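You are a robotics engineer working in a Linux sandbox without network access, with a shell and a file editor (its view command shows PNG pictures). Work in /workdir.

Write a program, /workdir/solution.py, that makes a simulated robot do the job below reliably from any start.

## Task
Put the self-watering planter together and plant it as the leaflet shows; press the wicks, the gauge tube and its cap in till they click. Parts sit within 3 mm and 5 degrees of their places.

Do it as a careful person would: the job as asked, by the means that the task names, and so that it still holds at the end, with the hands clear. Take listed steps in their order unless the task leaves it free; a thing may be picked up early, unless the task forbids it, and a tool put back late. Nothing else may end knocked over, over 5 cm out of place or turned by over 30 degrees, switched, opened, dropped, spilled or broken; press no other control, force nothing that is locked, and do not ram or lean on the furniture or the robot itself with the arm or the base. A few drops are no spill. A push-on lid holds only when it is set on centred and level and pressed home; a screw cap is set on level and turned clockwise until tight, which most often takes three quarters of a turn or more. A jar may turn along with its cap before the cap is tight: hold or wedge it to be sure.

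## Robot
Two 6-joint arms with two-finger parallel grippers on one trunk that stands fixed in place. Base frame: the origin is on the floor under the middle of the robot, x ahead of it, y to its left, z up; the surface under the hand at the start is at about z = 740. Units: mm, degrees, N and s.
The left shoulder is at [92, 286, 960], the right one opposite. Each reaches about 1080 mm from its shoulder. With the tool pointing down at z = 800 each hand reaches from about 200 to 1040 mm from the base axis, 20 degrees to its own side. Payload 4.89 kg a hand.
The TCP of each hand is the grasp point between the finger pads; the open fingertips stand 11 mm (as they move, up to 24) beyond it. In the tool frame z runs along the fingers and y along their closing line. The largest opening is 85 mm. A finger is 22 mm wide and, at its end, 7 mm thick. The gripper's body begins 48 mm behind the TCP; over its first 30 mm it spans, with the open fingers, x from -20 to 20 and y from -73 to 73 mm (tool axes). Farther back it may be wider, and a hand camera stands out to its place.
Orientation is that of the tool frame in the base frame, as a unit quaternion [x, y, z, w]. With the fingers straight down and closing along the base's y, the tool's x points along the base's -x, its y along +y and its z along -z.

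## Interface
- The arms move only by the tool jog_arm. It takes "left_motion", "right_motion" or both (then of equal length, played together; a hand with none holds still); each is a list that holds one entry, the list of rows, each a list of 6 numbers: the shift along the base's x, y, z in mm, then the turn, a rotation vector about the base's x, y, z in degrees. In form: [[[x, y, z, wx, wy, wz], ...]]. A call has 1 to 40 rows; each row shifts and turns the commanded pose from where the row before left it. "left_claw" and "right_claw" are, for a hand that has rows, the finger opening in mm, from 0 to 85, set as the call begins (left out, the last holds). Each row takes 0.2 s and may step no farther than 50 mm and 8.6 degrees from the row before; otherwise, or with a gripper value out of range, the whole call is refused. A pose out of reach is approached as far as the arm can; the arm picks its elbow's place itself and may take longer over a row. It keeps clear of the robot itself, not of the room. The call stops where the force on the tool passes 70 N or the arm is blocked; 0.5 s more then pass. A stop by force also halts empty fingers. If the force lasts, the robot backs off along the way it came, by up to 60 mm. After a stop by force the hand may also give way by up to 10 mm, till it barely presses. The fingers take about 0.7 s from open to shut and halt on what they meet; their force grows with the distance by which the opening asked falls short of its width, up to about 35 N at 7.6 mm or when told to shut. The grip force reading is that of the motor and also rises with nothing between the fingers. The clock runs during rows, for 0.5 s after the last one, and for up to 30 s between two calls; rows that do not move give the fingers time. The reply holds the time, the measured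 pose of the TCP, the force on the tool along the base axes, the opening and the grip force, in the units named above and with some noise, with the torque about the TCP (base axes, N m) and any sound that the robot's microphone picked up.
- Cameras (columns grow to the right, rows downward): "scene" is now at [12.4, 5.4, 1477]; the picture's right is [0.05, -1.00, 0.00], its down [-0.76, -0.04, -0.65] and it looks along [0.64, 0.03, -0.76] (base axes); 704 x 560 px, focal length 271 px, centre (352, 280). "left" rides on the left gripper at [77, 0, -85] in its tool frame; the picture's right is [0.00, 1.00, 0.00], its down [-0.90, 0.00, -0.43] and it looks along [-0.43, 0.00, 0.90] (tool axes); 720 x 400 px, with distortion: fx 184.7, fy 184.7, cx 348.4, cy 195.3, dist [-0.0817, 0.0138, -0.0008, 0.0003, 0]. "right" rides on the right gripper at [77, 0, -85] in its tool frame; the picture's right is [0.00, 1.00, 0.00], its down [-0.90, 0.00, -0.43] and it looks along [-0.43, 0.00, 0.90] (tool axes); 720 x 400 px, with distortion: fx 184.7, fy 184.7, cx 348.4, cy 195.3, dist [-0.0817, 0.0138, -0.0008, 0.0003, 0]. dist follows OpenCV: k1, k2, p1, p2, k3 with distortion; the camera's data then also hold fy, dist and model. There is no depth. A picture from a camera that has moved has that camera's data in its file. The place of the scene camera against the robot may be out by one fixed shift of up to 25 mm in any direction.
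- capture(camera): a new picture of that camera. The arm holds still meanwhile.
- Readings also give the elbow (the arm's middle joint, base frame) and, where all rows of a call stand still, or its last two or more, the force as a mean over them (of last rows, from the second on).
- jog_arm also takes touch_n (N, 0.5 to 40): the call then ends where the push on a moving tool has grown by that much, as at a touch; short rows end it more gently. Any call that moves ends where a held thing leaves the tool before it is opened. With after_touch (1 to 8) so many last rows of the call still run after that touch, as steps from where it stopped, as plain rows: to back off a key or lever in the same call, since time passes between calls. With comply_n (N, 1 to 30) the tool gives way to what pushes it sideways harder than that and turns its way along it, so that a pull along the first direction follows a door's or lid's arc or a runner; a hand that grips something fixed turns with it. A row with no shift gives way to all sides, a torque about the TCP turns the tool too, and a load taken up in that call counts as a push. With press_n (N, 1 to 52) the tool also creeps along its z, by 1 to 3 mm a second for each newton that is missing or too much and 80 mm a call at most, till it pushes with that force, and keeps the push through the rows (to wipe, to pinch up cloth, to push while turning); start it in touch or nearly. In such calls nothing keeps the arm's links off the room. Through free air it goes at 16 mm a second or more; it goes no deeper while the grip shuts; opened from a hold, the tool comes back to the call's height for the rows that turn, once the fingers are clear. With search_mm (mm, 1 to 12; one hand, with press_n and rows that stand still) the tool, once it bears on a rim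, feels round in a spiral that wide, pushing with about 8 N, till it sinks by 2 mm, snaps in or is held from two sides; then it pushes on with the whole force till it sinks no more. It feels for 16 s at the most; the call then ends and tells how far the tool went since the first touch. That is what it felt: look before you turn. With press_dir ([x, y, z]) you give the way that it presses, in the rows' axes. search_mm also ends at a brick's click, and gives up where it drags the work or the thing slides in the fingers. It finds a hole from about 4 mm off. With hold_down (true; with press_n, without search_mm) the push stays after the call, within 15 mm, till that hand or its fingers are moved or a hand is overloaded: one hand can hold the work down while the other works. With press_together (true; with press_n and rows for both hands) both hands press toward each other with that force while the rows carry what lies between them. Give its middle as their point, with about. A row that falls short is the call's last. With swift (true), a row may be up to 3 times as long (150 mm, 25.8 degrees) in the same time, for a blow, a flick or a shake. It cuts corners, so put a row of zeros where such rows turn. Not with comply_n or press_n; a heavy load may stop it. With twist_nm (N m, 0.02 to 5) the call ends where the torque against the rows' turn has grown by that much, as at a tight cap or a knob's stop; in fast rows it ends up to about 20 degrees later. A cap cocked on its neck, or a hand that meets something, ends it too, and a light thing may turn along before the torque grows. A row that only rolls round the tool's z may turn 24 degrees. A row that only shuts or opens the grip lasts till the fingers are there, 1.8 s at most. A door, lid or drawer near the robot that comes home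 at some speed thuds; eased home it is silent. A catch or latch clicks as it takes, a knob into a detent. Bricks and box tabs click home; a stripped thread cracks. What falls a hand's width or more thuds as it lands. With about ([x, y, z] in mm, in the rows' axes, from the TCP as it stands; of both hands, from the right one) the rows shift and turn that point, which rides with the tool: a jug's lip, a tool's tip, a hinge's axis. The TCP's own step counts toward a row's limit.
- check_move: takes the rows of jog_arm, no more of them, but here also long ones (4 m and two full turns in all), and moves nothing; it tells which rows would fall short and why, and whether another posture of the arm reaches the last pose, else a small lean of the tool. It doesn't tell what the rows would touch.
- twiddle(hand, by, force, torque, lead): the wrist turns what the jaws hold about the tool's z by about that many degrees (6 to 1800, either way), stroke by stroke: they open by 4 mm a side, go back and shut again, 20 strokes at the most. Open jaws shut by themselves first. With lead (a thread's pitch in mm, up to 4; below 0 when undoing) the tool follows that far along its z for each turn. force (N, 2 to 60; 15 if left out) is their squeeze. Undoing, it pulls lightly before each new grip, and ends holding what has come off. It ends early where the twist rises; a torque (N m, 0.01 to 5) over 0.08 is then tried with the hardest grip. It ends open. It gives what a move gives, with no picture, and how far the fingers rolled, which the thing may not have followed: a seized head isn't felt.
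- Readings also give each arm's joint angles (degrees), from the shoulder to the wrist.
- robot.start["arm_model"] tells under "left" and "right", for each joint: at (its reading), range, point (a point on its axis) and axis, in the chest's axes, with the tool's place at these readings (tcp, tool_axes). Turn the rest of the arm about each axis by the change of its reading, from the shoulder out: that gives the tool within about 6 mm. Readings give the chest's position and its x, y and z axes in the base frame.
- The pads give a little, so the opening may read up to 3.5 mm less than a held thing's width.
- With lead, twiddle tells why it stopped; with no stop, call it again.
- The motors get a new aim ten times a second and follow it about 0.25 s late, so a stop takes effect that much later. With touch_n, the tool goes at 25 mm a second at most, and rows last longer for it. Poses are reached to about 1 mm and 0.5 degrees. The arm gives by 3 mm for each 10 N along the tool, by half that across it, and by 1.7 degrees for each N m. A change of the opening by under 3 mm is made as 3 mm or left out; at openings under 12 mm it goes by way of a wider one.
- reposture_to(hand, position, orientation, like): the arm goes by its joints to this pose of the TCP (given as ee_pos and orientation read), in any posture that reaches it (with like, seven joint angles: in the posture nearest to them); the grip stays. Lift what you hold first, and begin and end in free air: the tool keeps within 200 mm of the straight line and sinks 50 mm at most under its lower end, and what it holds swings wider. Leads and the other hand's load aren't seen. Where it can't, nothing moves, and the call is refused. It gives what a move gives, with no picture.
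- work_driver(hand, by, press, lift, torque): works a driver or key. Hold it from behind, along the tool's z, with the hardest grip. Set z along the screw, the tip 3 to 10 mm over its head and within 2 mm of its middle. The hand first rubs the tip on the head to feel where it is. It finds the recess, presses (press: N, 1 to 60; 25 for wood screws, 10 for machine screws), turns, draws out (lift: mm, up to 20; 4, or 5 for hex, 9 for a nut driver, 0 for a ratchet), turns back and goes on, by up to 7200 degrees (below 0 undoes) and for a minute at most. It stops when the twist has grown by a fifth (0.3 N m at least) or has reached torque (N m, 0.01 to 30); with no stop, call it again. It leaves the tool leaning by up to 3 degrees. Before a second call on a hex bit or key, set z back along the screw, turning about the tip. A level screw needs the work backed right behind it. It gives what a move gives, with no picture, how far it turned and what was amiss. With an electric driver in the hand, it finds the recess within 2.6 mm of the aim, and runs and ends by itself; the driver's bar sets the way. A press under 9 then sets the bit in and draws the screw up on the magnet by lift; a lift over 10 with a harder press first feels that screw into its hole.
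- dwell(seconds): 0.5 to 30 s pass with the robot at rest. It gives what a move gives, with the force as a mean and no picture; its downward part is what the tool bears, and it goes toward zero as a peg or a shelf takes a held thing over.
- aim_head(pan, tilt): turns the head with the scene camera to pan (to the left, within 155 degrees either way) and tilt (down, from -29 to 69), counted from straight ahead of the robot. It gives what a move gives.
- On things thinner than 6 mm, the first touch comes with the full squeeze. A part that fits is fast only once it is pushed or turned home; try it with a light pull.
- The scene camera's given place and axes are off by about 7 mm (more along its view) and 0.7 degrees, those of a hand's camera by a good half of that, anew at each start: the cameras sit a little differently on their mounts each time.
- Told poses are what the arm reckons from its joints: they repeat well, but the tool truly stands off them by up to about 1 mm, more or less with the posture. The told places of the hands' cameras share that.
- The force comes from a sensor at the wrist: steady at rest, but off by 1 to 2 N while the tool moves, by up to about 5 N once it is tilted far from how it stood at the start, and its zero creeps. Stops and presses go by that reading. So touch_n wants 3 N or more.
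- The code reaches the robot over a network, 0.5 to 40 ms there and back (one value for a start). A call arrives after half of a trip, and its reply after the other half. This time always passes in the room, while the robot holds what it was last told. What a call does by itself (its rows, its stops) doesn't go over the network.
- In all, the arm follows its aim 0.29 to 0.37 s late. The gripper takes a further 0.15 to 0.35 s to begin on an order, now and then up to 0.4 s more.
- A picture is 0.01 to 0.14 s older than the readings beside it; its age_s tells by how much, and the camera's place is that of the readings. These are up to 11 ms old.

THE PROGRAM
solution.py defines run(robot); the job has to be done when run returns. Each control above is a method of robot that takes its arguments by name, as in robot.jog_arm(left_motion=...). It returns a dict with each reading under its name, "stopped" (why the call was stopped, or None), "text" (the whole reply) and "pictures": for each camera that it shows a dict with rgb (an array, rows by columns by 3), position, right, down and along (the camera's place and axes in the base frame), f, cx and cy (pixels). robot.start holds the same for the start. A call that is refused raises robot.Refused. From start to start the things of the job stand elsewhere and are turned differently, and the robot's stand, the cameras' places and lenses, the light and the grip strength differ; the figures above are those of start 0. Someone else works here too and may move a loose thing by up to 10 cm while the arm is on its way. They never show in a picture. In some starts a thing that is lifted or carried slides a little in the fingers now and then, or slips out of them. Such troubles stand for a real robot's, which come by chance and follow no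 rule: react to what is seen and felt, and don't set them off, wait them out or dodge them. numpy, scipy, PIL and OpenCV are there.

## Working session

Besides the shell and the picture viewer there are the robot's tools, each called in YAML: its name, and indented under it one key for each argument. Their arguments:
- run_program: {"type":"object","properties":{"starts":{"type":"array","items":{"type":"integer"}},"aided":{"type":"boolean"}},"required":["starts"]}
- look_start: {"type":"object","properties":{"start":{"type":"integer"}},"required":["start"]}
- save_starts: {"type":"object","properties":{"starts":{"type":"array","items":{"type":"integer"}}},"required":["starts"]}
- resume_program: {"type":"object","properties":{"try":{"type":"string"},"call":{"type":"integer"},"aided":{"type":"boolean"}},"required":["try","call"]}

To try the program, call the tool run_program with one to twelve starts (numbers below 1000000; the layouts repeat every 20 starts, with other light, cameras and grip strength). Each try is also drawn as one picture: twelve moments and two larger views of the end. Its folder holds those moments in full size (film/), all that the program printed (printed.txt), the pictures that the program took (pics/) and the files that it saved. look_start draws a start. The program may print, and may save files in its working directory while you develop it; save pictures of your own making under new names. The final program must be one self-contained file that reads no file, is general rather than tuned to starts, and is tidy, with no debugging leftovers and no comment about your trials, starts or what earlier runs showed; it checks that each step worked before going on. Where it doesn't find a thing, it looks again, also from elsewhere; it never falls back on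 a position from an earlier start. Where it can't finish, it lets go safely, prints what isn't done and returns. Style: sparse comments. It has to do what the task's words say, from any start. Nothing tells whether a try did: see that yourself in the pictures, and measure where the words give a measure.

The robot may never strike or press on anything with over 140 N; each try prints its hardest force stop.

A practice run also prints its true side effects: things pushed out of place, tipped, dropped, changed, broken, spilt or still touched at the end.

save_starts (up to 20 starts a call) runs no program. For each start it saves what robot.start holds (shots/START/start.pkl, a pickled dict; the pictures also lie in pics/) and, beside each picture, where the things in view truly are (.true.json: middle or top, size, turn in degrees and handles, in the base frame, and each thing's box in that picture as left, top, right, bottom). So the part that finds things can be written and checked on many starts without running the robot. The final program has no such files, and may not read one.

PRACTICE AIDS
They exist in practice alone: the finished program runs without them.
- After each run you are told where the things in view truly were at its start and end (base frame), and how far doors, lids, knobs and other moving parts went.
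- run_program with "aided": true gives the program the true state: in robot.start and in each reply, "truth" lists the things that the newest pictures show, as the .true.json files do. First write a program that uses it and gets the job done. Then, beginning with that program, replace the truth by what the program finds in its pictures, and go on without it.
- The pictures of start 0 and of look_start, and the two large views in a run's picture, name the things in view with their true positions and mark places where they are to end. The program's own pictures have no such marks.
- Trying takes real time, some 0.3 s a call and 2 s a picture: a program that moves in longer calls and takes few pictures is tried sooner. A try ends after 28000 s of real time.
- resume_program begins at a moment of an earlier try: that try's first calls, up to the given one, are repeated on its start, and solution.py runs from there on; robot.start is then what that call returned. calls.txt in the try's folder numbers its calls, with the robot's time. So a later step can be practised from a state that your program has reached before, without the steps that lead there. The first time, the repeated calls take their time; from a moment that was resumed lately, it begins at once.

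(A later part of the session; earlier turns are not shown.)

View /workdir/v/a.png

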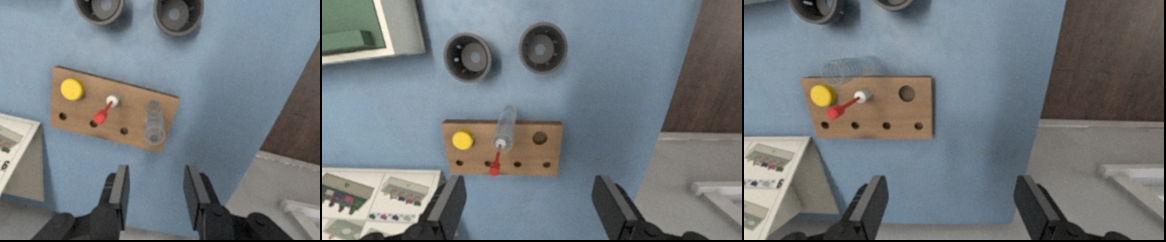

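```bash
cd /workdir && wc src/*.py && cat src/d_kinds.py src/e_scene.py
```

```text
  105   318  2692 src/a_head.py
  136   843  6158 src/b_view.py
  152   872  7053 src/c_fit.py
  297  2165 16129 src/d_kinds.py
  196  1319 10453 src/e_scene.py
  173   985  7980 src/f_arm.py
  153  1118  8408 src/g_plan.py
  327  2215 18413 src/h_worker.py
  155   731  7230 src/i_job.py
 1694 10566 84516 total


# ---------------------------------------------------------------- the parts

(OTHER, BLUE, CREAM, GREY, MOSS, WOOD, CLAY, RED, YELLOW, BLACK, LEAF, PINK, PURPLE) = range(13)
PLANTS = ("green", "pink", "purple", "white")
STATIONS = (-138.0, -64.0, 10.0, 84.0)
GAUGE, ROW, RAIL = 150.0, 12.0, -40.0
WICK_HOLES = [(-50.0, y) for y in (-75.0, -25.0, 25.0, 75.0)]
LABEL_SLOTS = [(x, y) for x in (-40.0, 40.0) for y in (-22.0, 22.0)]


def colours(view):
    """Each pixel's colour class."""
    if "colours" not in view.layers:
        c = np.log(cv2.GaussianBlur(view.raw, (0, 0), 0.7) / view.white + 0.02)
        warm, green = c[..., 0] - c[..., 2], c[..., 1] - (c[..., 0] + c[..., 2]) / 2
        light = np.exp(c.mean(2))
        rules = [(RED, (warm > 0.92) & (green < -0.2) & (light > 0.4)),
                 (YELLOW, (warm > 0.85) & (green > 0.15)),
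                 (LEAF, green > 0.3),
                 (PINK, (green < -0.22) & (warm > 0.55)),
                 (PURPLE, green < -0.22),
                 (CLAY, (warm > 0.95) & (light > 0.35)),
                 (WOOD, (warm > 0.6) & (light > 0.35)),
                 (MOSS, (green > 0.1) & (light > 0.25)),
                 (BLUE, (warm < 0.14) & (light > 0.33)),
                 (BLACK, light < 0.5),
                 (CREAM, (warm > 0.26) & (light > 0.85)),
                 (GREY, light > 0)]
        view.layers["colours"] = np.select([r for _, r in rules], [n for n, _ in rules]).astype(np.uint8)
    return view.layers["colours"]


def patch(length, width, z, x=0.0, y=0.0):
    xs, ys = (np.linspace(-s / 2, s / 2, int(s / 3) + 1) for s in (length, width))
    return box(xs + x, ys + y, [z])


def border(length, width, z, x=0.0, y=0.0):
    corners = oblong(length, width, z, x, y)
    return trace(corners, np.roll(corners, -1, 0), 3)[0]


def slab(length, width, low, high, x=0.0, y=0.0):
    return np.vstack([oblong(length, width, z, x, y) for z in (low, high)])


def rod(radius, low, high, x=0.0, y=0.0):
    """A body for clearance: half sizes, middle, rounding of the upright edges."""
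    return np.array([radius, radius, (high - low) / 2]), np.array([x, y, (high + low) / 2]), radius


def brick(length, width, low, high, x=0.0, y=0.0):
    return np.array([length, width, high - low]) / 2, np.array([x, y, (high + low) / 2]), 0.0


class Kind:
    """edges are matched in pictures; marks (colours, points, weight) find it in a plan.
    Other things can come to lie on it at the height floor."""

    def __init__(self, name, edges, bodies, marks=(), yaws=(0,), stiffness=LEVEL, least=0.5, floor=None):
        self.name, self.edges, self.bodies, self.marks = name, edges, bodies, marks
        self.yaws, self.stiffness, self.least, self.floor = yaws, stiffness, least, floor
        self.upright, self.rest, self.rests, self.slope = self, Pose(), [self], None
        corners = np.vstack([middle + half * s for half, middle, _ in bodies for s in (-1, 1)])
        self.cloud = np.vstack([
            turned_solid((r, m[2] - h[2]), (r, m[2] + h[2]), x=m[0], y=m[1])[::2] if r
            else m + box(*np.outer(h, (-1, 1))) for h, m, r in bodies])
        self.radius = np.linalg.norm(self.cloud[:, :2], axis=1).max()
        self.height = corners[:, 2].max()


def fallen(kind, rest, edges, body, marks, yaws=range(0, 360, 10), **options):
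    """A kind as it lies after a fall; rest is its upright frame in the new one."""
    other = Kind(kind.name, [Placed(part, rest) for part in edges], [body], marks, yaws, **options)
    other.upright, other.rest = kind, rest
    kind.rests.append(other)
    return other


def tipped(angle, x, z):
    return Pose([x, 0, z], spin([0, angle, 0]))


def board(name, length, width, height, x, extra=()):
    woody = (WOOD, CLAY)
    return Kind(name, [Face(oblong(length, width, height, x), WARM, 0.3, only=False), *extra],
                [brick(length, width, 0, height, x)],
                [(woody, patch(length - 8, width - 8, height, x), 1.0),
                 (woody, border(length + 16, width + 16, height, x), -1.0),
                 ((BLUE,), border(length + 30, width + 30, 0, x), 0.4)], range(0, 360, 6),
                least=0.65, floor=height)


HOLES = [(26.7, x) for x in STATIONS] + [(12.3, GAUGE)]
RIM = [Face(oblong(382, 116, 75), LIGHT, 0.3)]
SOCKET_SIZES = [(11.6, x) for x in STATIONS] + [(17, GAUGE)]
SOCKETS = [Face(ring(r, 19, x, ROW, 20), LIGHT, 0.3, only=True) for r, x in SOCKET_SIZES]
TROUGH = Kind(
    "trough", RIM + [Face(oblong(368.7, 102.7, 74)[::-1], LIGHT, 0.3, only=True)] + SOCKETS,
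    [brick(382, 13, 0, 66, 0, s * 51.5) for s in (-1, 1)] + [brick(13, 116, 0, 66, s * 184.5) for s in (-1, 1)]
    + [brick(382, 7, 0, 75, 0, s * 54.5) for s in (-1, 1)] + [brick(7, 116, 0, 75, s * 187.5) for s in (-1, 1)]
    + [brick(382, 116, 0, 8)] + [rod(r, 0, 19, x, ROW) for r, x in SOCKET_SIZES],
    [((CREAM,), border(374, 108, 75), 1.0), ((CREAM,), border(404, 138, 75), -0.7),
     ((BLUE,), border(420, 154, 0), 0.4)], range(0, 180, 4), least=0.7, floor=8)

PLATE = np.array([p for p in patch(356, 90, 8) if all(np.hypot(p[0] - x, p[1] - ROW) > r + 3 for r, x in HOLES)])
DECK_HOLES = [Face(ring(r, 8, x, ROW)[::-1], GREEN, 0.08, only=False) for r, x in HOLES]
DECK_SLOTS = [Face(oblong(15, 5, 25, x, RAIL)[::-1], LIGHT, 0.15, spacing=1.6) for x in STATIONS]
DECK = Kind(
    "deck", [Face(oblong(366.3, 100.4, 8), GREEN, 0.08, only=False)] + DECK_HOLES + DECK_SLOTS,
    [brick(366, 100, 0, 8), brick(346, 14, 0, 25, 0, RAIL)],
    [((MOSS,), PLATE, 1.2), ((MOSS,), np.vstack([ring(r * 0.6, 8, x, ROW) for r, x in HOLES]), -0.7),
     ((MOSS,), border(380, 114, 8), -0.5)], range(0, 360, 3), least=0.55, floor=8)

RACK = board("parts rack", 96, 190, 19.3, -25)
RACK.marks += [((YELLOW,), ring(7, 33, 0, 60), 0.6)]
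LABEL_RACK = board("label rack", 152, 84, 20.5, 0)
LABEL_RACK.marks += [((LEAF, PINK, PURPLE), np.vstack([patch(40, 0, 38, x, y) for x, y in LABEL_SLOTS]), 0.8)]
LABEL_RACK.yaws = range(0, 180, 6)

SHEET = np.array([[0, -210, 5], [150, -210, 265], [150, 210, 265], [0, 210, 5]], float)
LEAFLET = Kind(
    "leaflet", [Lines(SHEET, np.roll(SHEET, -1, 0), (1.0, 0.0, -0.5), 0.3, 8.0)],
    [brick(200, 422, 0, 267, 98)],
    [(shades, patch(0, width, 5 + x * 260 / 150, x + dx, y), weight / 3)
     for x in (4, 50, 100) for shades, width, dx, y, weight in (
         ((CREAM,), 400, 0, 0, 1.5), ((CREAM,), 15, 0, 228, -0.5), ((CREAM,), 15, 0, -228, -0.5))]
    + [((CREAM,), patch(0, 400, 0, -12), -0.7)], range(-30, 31, 5), least=0.75)
LEAFLET.slope = np.array([-0.866, 0.0, 0.5])

BASKET_SHAPE, SOOT = turned_solid((21.3, 0), (29.3, 33), (29.3, 44)), (0.4, 0.0, -1.0)
BASKET = Kind(
    "basket", [Solid(BASKET_SHAPE, SOOT, 0.12, (32, 45))],
    [rod(25, 0, 33), rod(29.5, 33, 44)],
    [((BLACK,), ring(26, 44), 0.6), ((BLACK,), ring(17, 10), 0.5), ((BLACK,), ring(36, 44), -0.4),
     ((LEAF, PINK, PURPLE, MOSS), ring(9, 80), -0.8), ((BLUE,), ring(42, 0), 0.3)], stiffness=ROUND, least=0.68)
LYING_BASKET = fallen(
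    BASKET, tipped(75.5, -21, 20.6), [Solid(BASKET_SHAPE, SOOT, 0.12)], brick(58, 59, 0, 60),
    [((BLACK, GREY), patch(32, 36, 26), 0.5), ((BLACK, GREY), patch(4, 52, 29, 15), 0.5),
     ((BLACK,), np.vstack([patch(0, 44, 22, -29), patch(10, 0, 22, -17, 30), patch(10, 0, 22, -17, -30)]), -0.4),
     ((LEAF, PINK, PURPLE), patch(20, 20, 24, 42), -0.8), ((BLUE,), ring(48, 10), 0.3)], least=0.85)
UPTURNED_BASKET = fallen(
    BASKET, tipped(180, 0, 44), [Solid(BASKET_SHAPE, SOOT, 0.12)], rod(29.5, 0, 44),
    [((BLACK, GREY), ring(17, 44), 0.5), ((BLACK, GREY), ring(26, 6), 0.5), ((BLACK,), ring(36, 6), -0.4),
     ((LEAF, PINK, PURPLE, MOSS), ring(9, 80), -0.8), ((BLUE,), ring(42, 0), 0.3)], (0,), stiffness=ROUND, least=0.85)

BALL = Solid(turned_solid((17.5, 0), (21.4, 40), (21.4, 52)), (0.0, -0.3, -0.7), 0.2, (-1, 51))
SEEDLING = Kind(
    "seedling", [BALL], [rod(22, 0, 52), rod(23, 52, 86), rod(17, 86, 100)],
    [((BLUE,), ring(11, 12), -0.4), ((BLUE,), ring(11, 80), -0.5), ((BLACK,), ring(14, 35), 0.5),
     ((LEAF, PINK, PURPLE, MOSS), ring(11, 72), 0.7), ((BLUE,), ring(36, 0), 0.3), ((BLUE,), ring(36, 60), 0.3)],
    stiffness=ROUND, least=0.85)
LYING_SEEDLING = fallen(
    SEEDLING, tipped(85, -50, 17.5), [Solid(BALL.cloud, BALL.mix, 0.2)], brick(102, 45, 0, 47),
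    [((BLACK, GREY, WOOD), patch(46, 28, 20, -24), 0.8), ((LEAF, PINK, PURPLE, MOSS), patch(24, 20, 23, 24), 0.4),
     ((BLACK, GREY, WOOD), np.vstack([patch(0, 44, 20, -56), *(patch(30, 0, 20, -24, y) for y in (28, -28))]), -0.6),
     ((BLUE,), border(124, 70, 10), 0.3)], least=0.8)

WICK_SHAPE = turned_solid((5, 0), (6, 1.5), (6, 31), (3.4, 38))
WICK = Kind("wick", [Solid(WICK_SHAPE, ORANGE, 0.25, spacing=1.0)], [rod(6, 0, 38)],
            [((CLAY, WOOD), ring(2, z), 0.5) for z in (8, 32)] + [((CLAY, WOOD), ring(20, 20), -1.0)],
            stiffness=ROUND, least=0.7)
LYING_WICK = fallen(
    WICK, tipped(90, -19, 6), [Solid(WICK_SHAPE, ORANGE, 0.3, spacing=1.0)], brick(38, 12, 0, 12),
    [((CLAY, WOOD), patch(28, 4, 6), 1.0), ((CLAY, WOOD), border(54, 28, 6), -1.0),
     ((BLUE,), border(56, 30, 0), 0.3)], range(0, 180, 15), least=0.55)

TUBE = Kind("gauge tube", [Solid(turned_solid((11.3, 0), (11.3, 114)), LIGHT, 0.12, (-1, 25))], [rod(11.5, 0, 114)],
            stiffness=ROUND)
REDNESS = (1.0, -1.0, 0.0)
FLOAT = Kind("float", [Solid(turned_solid((5.7, 89), (5.7, 105), (3.5, 108)), REDNESS, 0.3, spacing=1.0),
                       Solid(turned_solid((2.3, 35), (2.3, 89)), REDNESS, 0.3, (42, 80))],
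             [rod(7.7, 0, 108)], [((RED, PINK), ring(2, 100), 0.7), ((RED, PINK), ring(0, 65), 0.3)], stiffness=ROUND)
LYING_FLOAT = fallen(
    FLOAT, tipped(91, -54, 7.7), FLOAT.edges, brick(108, 15.4, 0, 15.4),
    [((RED, PINK), patch(12, 4, 6, 44), 0.6), ((RED, PINK), patch(46, 0, 7, 8), 0.6),
     ((RED, PINK), border(120, 24, 7), -1.0), ((CREAM, GREY), patch(26, 6, 8, -36), 0.3)], range(0, 360, 5), least=0.8)
CAP = Kind("cap", [Solid(turned_solid((15.3, 0), (15.3, 14)), (0.0, 0.8, -1.0), 0.2)], [rod(15.3, 0, 14)],
           [((YELLOW,), ring(9, 14), 1.0), ((YELLOW,), ring(20, 14), -1.0)], stiffness=ROUND)

PAINT = {"green": (LEAF, MOSS), "pink": (PINK,), "purple": (PURPLE,), "white": (GREY, CREAM)}
TINTS = dict(zip(PLANTS, ((-0.7, 1.0, -0.3), (0.5, -1.0, 0.5), (0.3, -1.0, 0.7), (0.0, 0.3, 0.7))))
PLAQUE = slab(56, 4, 16, 44)
ON_ITS_FACE = Pose([-22, 0, 2], [[0, 0, 1], [1, 0, 0], [0, 1, 0]])
LABELS = {colour: Kind("label", [Solid(PLAQUE, mix, 0.2, (16.5, 45))], [brick(56, 5, 16, 44), brick(14, 4, 0, 16)])
          for colour, mix in TINTS.items()}
FLAT_LABELS = [fallen(
    LABELS[colour], ON_ITS_FACE, [Solid(PLAQUE, mix, 0.2)], brick(44, 56, 0, 4),
    [(PAINT[colour], border(20, 48, 4, 8), 1.0), (PAINT[colour], patch(8, 6, 4, -14), 0.3),
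     (PAINT[colour], border(56, 68, 4), -0.7)], least=0.85)
    for colour, mix in {**TINTS, "green": (-0.3, 1.0, -0.7), "white": (0.6, 0.4, 0.0)}.items()]


class Seat:
    """Where a part goes on its base. It is let go at drop above that, which it enters at entry and
    has reached within play. A part that is in place shows its badge: shades, on one of the sets of points."""

    def __init__(self, base, y, z, entry, play, badge=None, drop=0.0, snaps=False):
        self.base, self.y, self.z, self.entry, self.play = base, y, z, entry, play
        self.badge, self.drop, self.snaps = badge, drop, snaps

    def at(self, x):
        return Pose([x, self.y, self.z + self.drop])


SEATS = {
    WICK: Seat(TROUGH, ROW, 8, 11, 7, ((CLAY, WOOD), ring(2, 36)), snaps=True),
    DECK: Seat(TROUGH, 0, 66, 9, 2.5, ((MOSS,), PLATE)),
    TUBE: Seat(TROUGH, ROW, 8, 66, 7.5, snaps=True),
    FLOAT: Seat(TROUGH, ROW, 8, 94, 6, ((RED, PINK, CLAY), ring(3, 105)), drop=20),
    CAP: Seat(TROUGH, ROW, 111.3, 11, 6, ((YELLOW,), ring(9, 14)), snaps=True),
    BASKET: Seat(DECK, ROW, -23, 31, 9, ((BLACK,), ring(27, 44))),
    SEEDLING: Seat(DECK, ROW, -18.3, 39, 10, ((LEAF, MOSS, PINK, PURPLE), ring(7, 72), ring(18, 62))),
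    **{kind: Seat(DECK, RAIL, 11, 9.5, 4.5, (PAINT[colour], patch(44, 0, 39)), drop=4.5)
       for colour, kind in LABELS.items()}}


class Thing:
    def __init__(self, kind, pose, colour="", on=None):
        self.kind, self.pose, self.colour, self.on = kind, pose, colour, on
        self.lost = self.fitted = False
        self.mistaken = []
        self.loose = on is None or kind is CAP

    def __str__(self):
        return f"{self.colour} {self.kind.name}".strip()

    @property
    def root(self):
        return self.on.root if self.on else self

    def distance(self, points):
        """How far each point is from the thing; below 0 inside it."""
        local = self.pose.inv()(points)
        best = np.inf
        for half, middle, rounding in self.kind.bodies:
            q = abs(local - middle) - half
            flat_q = q[..., :2] + rounding
            side = np.linalg.norm(np.maximum(flat_q, 0), axis=-1) + np.minimum(flat_q.max(-1), 0) - rounding
            outside = np.hypot(np.maximum(side, 0), np.maximum(q[..., 2], 0))
            best = np.minimum(best, outside + np.minimum(np.maximum(side, q[..., 2]), 0))
        return best if self.kind.slope is None else np.maximum(best, local @ self.kind.slope - 5)


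def showing(views, points, shades):
    """The share of the points' sightings that have one of the colours."""
    hits = total = 0.0
    for view in views:
        pixels, ray = view.project(points), points - view.lens.p
        weight = view.sees(pixels) * (ray @ view.lens.z > 20) / np.sum(ray * ray, 1) ** 2
        hits += weight @ np.isin(view.sample(colours(view), pixels, True), shades)
        total += weight.sum()
    return hits / total if total else 0.0


class Plan:
    """Colour votes of several views, on level grids over a part of the table."""

    CELL = 3.0

    def __init__(self, views, low=(200, -640), high=(1240, 700)):
        self.views = views
        self.xs, self.ys = (np.arange(a, b, self.CELL) for a, b in zip(low, high))
        self.levels = {}

    def share(self, shades, z):
        if z not in self.levels:
            grid = np.stack(np.meshgrid(self.xs, self.ys, [TABLE + z], indexing="ij"), -1)[:, :, 0]
            votes = np.zeros((13,) + grid.shape[:2], np.float32)
            votes[OTHER] = 1e-3
            rows, columns = np.indices(grid.shape[:2])
            for view in self.views:
                pixels, ray = view.project(grid), grid - view.lens.p
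                weight = np.maximum(-unit(ray)[..., 2], 0) ** 4 * view.sees(pixels)
                weight *= (ray @ view.lens.z > 20) * (abs(view.plain(grid)).max(-1) < 2.5)
                votes[view.sample(colours(view), pixels, True), rows, columns] += weight
            self.levels[z] = (votes / votes.sum(0)).astype(np.float16)
        return self.levels[z][list(shades)].sum(0, dtype=np.float32)

    def search(self, kind, low, high, floor=0.0):
        """Likely poses of a kind of thing between two corners, the best first."""
        half = int(max(np.linalg.norm(points[:, :2], axis=1).max() for _, points, _ in kind.marks) / self.CELL) + 2
        maps = [self.share(shades, round(floor + points[0, 2], 1)) for shades, points, _ in kind.marks]
        scores = np.zeros((len(kind.yaws),) + maps[0].shape, np.float32)
        for score, yaw in zip(scores, kind.yaws):
            for share, (_, points, weight) in zip(maps, kind.marks):
                cells = (flat(0, 0, yaw)(points)[:, :2] / self.CELL).round().astype(int) + half
                kernel = np.zeros((2 * half + 1,) * 2, np.float32)
                np.add.at(kernel, tuple(cells.T), weight / len(cells))
                score += cv2.filter2D(share, -1, kernel, borderType=cv2.BORDER_CONSTANT)
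        best = scores.max(0) * np.outer(*((a > l) & (a < h) for a, l, h in zip((self.xs, self.ys), low, high)))
        while best.max() > kind.least:
            i, j = np.unravel_index(best.argmax(), best.shape)
            cv2.circle(best, (int(j), int(i)), int(max(kind.radius, 16) / self.CELL), 0, -1)
            yield flat(self.xs[i], self.ys[j], kind.yaws[scores[:, i, j].argmax()], TABLE + floor)


# ---------------------------------------------------------------- what stands where

LEAVES = {"green": ((LEAF,), 85), "pink": ((PINK,), 95), "purple": ((PURPLE,), 80), "white": ((GREY, CREAM), 95)}
WANTED = ((LEAFLET, 1), (TROUGH, 1), (DECK, 1), (RACK, 1), (LABEL_RACK, 1), (SEEDLING, 4), (BASKET, 4))


def near(views, pose, count):
    return sorted(views, key=lambda v: np.linalg.norm(v.lens.p - pose.p))[:count]


def half_turn(pose):
    return pose * flat(0, 0, 180, 0)


def mismatch(parts, pose, views):
    rows = np.vstack([measure(parts, pose, view, 3) for view in views])
    return np.mean(1 - rows[:, 1] * np.exp(-(rows[:, 0] / 0.8) ** 2)) if len(rows) else 1.0


def misfit(kind, pose, views):
    """Lower where the outline and the colours agree better with the pictures."""
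    views = near(views, pose, 4)
    colour = sum(weight * showing(views, pose(points), shades) for shades, points, weight in kind.marks)
    return mismatch(kind.edges, pose, views) - colour / sum(max(weight, 0) for _, _, weight in kind.marks)


def refine(kind, guess, views):
    """Fits a thing to the pictures, turned several ways where a plan can't tell which."""
    views = near(views, guess, 12 if kind.radius > 80 else 4)
    step = {TROUGH: 180, LYING_WICK: 180, LYING_BASKET: 30}.get(kind, 360)
    fits = [fit(kind.edges, guess * flat(0, 0, yaw, 0), views, kind.stiffness) for yaw in range(0, 360, step)]
    pose, quality = min(fits, key=lambda f: mismatch(SOCKETS if kind is TROUGH else kind.edges, f[0], views))
    if kind is LABEL_RACK and pose.R[1, 0] > 0:
        pose = half_turn(pose)
    return pose, quality


def settle(kind, pose, views, props):
    """The pose of a thing that leans on one of the props, if that fits much better than lying level."""
    views = near(views, pose, 5)
    best = (mismatch(kind.edges, pose, views) - 0.15, pose)
    for start in (pose.raised(8).turned(heading(way) * lean) for way in range(0, 360, 60) for lean in (15, 35)):
        leaning, _ = fit(kind.edges, start, views, FREE, (8, 6, 4, 2.5, 2))
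        if kind.upright.stiffness is ROUND:
            leaning = min((leaning * kind.rest * flat(0, 0, a, 0) * kind.rest.inv() for a in range(0, 360, 3)),
                          key=lambda p: round(p.tilt, 1))
        cloud = (leaning * kind.rest)(kind.upright.cloud)
        raised = cloud[cloud[:, 2] > cloud[:, 2].min() + 4]
        propped = len(raised) and any(abs(t.distance(raised).min()) < 6 for t in props)
        if propped and 9 < leaning.tilt < 50 and abs(cloud[:, 2].min() - pose.p[2]) < 6:
            best = min(best, (mismatch(kind.edges, leaning, views), leaning), key=lambda f: f[0])
    return best[1]


def taper(pose, view):
    """How much more a lying wick, seen from over its middle, narrows at its +x end than at the other."""
    xs, ys = np.arange(-24, 24.1, 0.25), np.arange(-9, 9.1, 0.25)
    tint = view.sample(view.layer(ORANGE), view.project(pose(box(xs, ys, [6])))).reshape(len(xs), -1)
    table, clay = np.median(tint[:, [0, -1]]), np.median(tint[abs(xs) < 10][:, abs(ys) < 2])
    cover = np.clip((tint - table) / max(clay - table, 0.1) * 5 - 2, 0, 1)
    widths = sum(np.minimum.accumulate(side, 1).sum(1) for side in (cover[:, 36:], cover[:, 35::-1])) / 4
    body = widths[96 - np.argmax(widths[95::-1] < 3):96 + np.argmax(widths[96:] < 3)]
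    if not 140 < len(body) < 180 or body.max() > np.median(body) + 0.8:
        return 0.0
    first, last = (end[28:44].mean() - end[4:20].mean() for end in (body, body[::-1]))
    return last - first


def foliage(views, pose, colour):
    shades, z = LEAVES[colour]
    return showing(views, pose(np.vstack([ring(r, z, count=12) for r in (4, 9)])), shades)


class Scene:
    def __init__(self):
        self.things = []
        self.low, self.high = np.array([200.0, -560.0]), np.array([1100.0, 660.0])

    def all(self, *kinds):
        return [t for t in self.things if t.kind in kinds]

    def one(self, kind):
        return self.all(kind)[0]

    def add(self, kind, pose, colour="", on=None):
        self.things.append(Thing(kind, pose, colour, on))

    def shift(self, thing, pose):
        """Gives a thing a new pose; what rests on it goes along."""
        for other in self.things:
            if other.on is thing:
                self.shift(other, pose * thing.pose.inv() * other.pose)
        thing.pose = pose

    def find_table(self, views):
        plan = Plan(views)
        blue = plan.share((BLUE,), 0) > 0.5
        for i, axis in enumerate((plan.xs, plan.ys)):
            across = blue.sum(1 - i) * Plan.CELL
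            runs = np.split(np.arange(len(axis)), np.flatnonzero(across < 30))
            wide = [axis[k] for k in max(runs, key=len) if across[k] > 250]
            if len(wide) > 100:
                self.low[i], self.high[i] = wide[0], wide[-1]

    def sightings(self, kind, plan, skip=(), base=None):
        """Poses of things of a kind that stand free on the table, or on a base, and are not known yet."""
        floor = base.pose.p[2] - TABLE + base.kind.floor if base else 0.0
        for guess in plan.search(kind, self.low, self.high, floor):
            free = all(t.distance(guess.p + UP * 5) > 4.5 for t in self.things if t not in skip and not t.lost)
            if free and (base is None or base.distance(guess.p - UP) < 0):
                pose, quality = refine(kind, guess, plan.views)
                if quality > 0.28 and apart(pose, guess) < 15:
                    yield pose

    def recognise(self, thing, plan, skip):
        """The kind, pose and base that best explain where a missing thing is, or None."""
        small = thing.kind.radius < 70
        bases = [None] + [t for t in self.things if small and t.kind.floor and apart(t.pose, thing.pose) < 450]
        rests, found = [kind for kind in thing.kind.upright.rests if kind.marks], []
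        props = [t for t in self.things if t not in skip and not t.lost]
        for base in bases:
            spots = [(kind, pose) for kind in rests for pose in islice(self.sightings(kind, plan, skip, base), 4)]
            spots += [(other, pose) for kind, pose in spots for other in rests
                      if other is not kind and other.stiffness is ROUND]
            for kind, pose in spots:
                pose = settle(kind, pose, plan.views, props) if small else pose
                coloured = kind.upright is SEEDLING and thing.colour != "white"
                if not coloured or foliage(plan.views, pose * kind.rest, thing.colour) > 0.1:
                    found.append((misfit(kind, pose, plan.views) + 0.3 * thing.mistaken.count(kind), kind, pose, base))
                    note("~ candidate", found[-1][0], kind.upright.rests.index(kind), pose.p, pose.yaw, pose.tilt, base)  #DBG
        return min(found, key=lambda f: f[0])[1:] if found else None

    def read(self, views):
        """Finds every part anew; returns the names of those that are missing."""
        self.things = []
        self.find_table(views)
        plan = Plan(views, self.low - 120, self.high + 120)
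        for kind, count in WANTED:
            for _, pose in zip(range(count), self.sightings(kind, plan)):
                self.add(kind, pose)
        missing = [kind.name for kind, count in WANTED if len(self.all(kind)) < count]
        if missing:
            return missing
        self.read_racks(views)
        for _, pose in zip(range(4 - len(self.all(WICK))), self.sightings(LYING_WICK, plan)):
            self.add(LYING_WICK, pose)
        seedlings = self.all(SEEDLING)
        scores = [[foliage(views, s.pose, c) for c in PLANTS] for s in seedlings]
        for seedling, index in zip(seedlings, linear_sum_assignment(scores, maximize=True)[1]):
            seedling.colour = PLANTS[index]
        return ["wick"] * (4 - len(self.all(WICK, LYING_WICK)))

    def read_racks(self, views):
        rack, stand = self.one(RACK), self.one(LABEL_RACK)
        for kind, place in ((TUBE, (0, -60, 5)), (FLOAT, (0, 0, 5)), (CAP, (0, 60, 19.3))):
            self.add(kind, rack.pose * Pose(place), on=rack)
        for x, y in WICK_HOLES:
            clay = showing(views, rack.pose(ring(2, 37, x, y, 8)), (CLAY,))
            if clay - showing(views, rack.pose(ring(3, 19, x, y, 8)), (BLACK,)) > 0.15:
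                self.add(WICK, rack.pose * Pose([x, y, 5]), on=rack)
        places = [stand.pose * Pose([x, y, 7]) for x, y in LABEL_SLOTS]
        scores = [[showing(views, p(patch(44, 0, 39)), PAINT[c]) for c in PLANTS] for p in places]
        for place, index in zip(places, linear_sum_assignment(scores, maximize=True)[1]):
            self.add(LABELS[PLANTS[index]], place, PLANTS[index], stand)

    def presence(self, thing, view):
        """How well a picture bears a thing out; 1 if it isn't in plain view."""
        corners = thing.pose(thing.kind.cloud[::len(thing.kind.cloud) // 17 + 1])
        offset = view.lens.p - corners
        distance = np.linalg.norm(offset, axis=1).min()
        if distance > 230 + 2.5 * min(thing.kind.radius, 60) or np.mean(view.sees(view.project(corners))) < 0.7:
            return 1.0
        if np.median(np.linalg.norm(view.plain(corners), axis=1)) > 1.5:
            return 1.0
        rays = corners + np.linspace(0.05, 0.8, 16)[:, None, None] * offset
        if any(np.mean(t.distance(rays).min(0) < 2) > 0.2 for t in self.things if t.root is not thing):
            return 1.0
        rows = measure(thing.kind.edges, thing.pose, view, 3.5)
        return rows[:, 1].mean() if len(rows) > 20 else 1.0

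    def clearance(self, balls, skip=(), enough=40.0):
        """The least distance from balls (x, y, z, radius) to the things and the walls."""
        points, radii = balls[:, :3], balls[:, 3]
        best = min(enough, (self.high[0] + 35 - points[:, 0] - radii).min(),
                   (points[:, 1] - radii - self.low[1] + 35).min(), (points[:, 2] - radii - TABLE).min() * 20)
        for thing in self.things:
            if thing not in skip and not thing.lost:
                offset = points - thing.pose.p
                size = np.hypot(thing.kind.radius, thing.kind.height)
                close = (offset[:, 2] - radii < best + (thing.kind.height if thing.pose.R[2, 2] > 0.999 else size))
                close &= np.hypot(offset[:, 0], offset[:, 1]) - radii < size + best
                if close.any():
                    best = min(best, (thing.distance(points[close]) - radii[close]).min())
        return best
```

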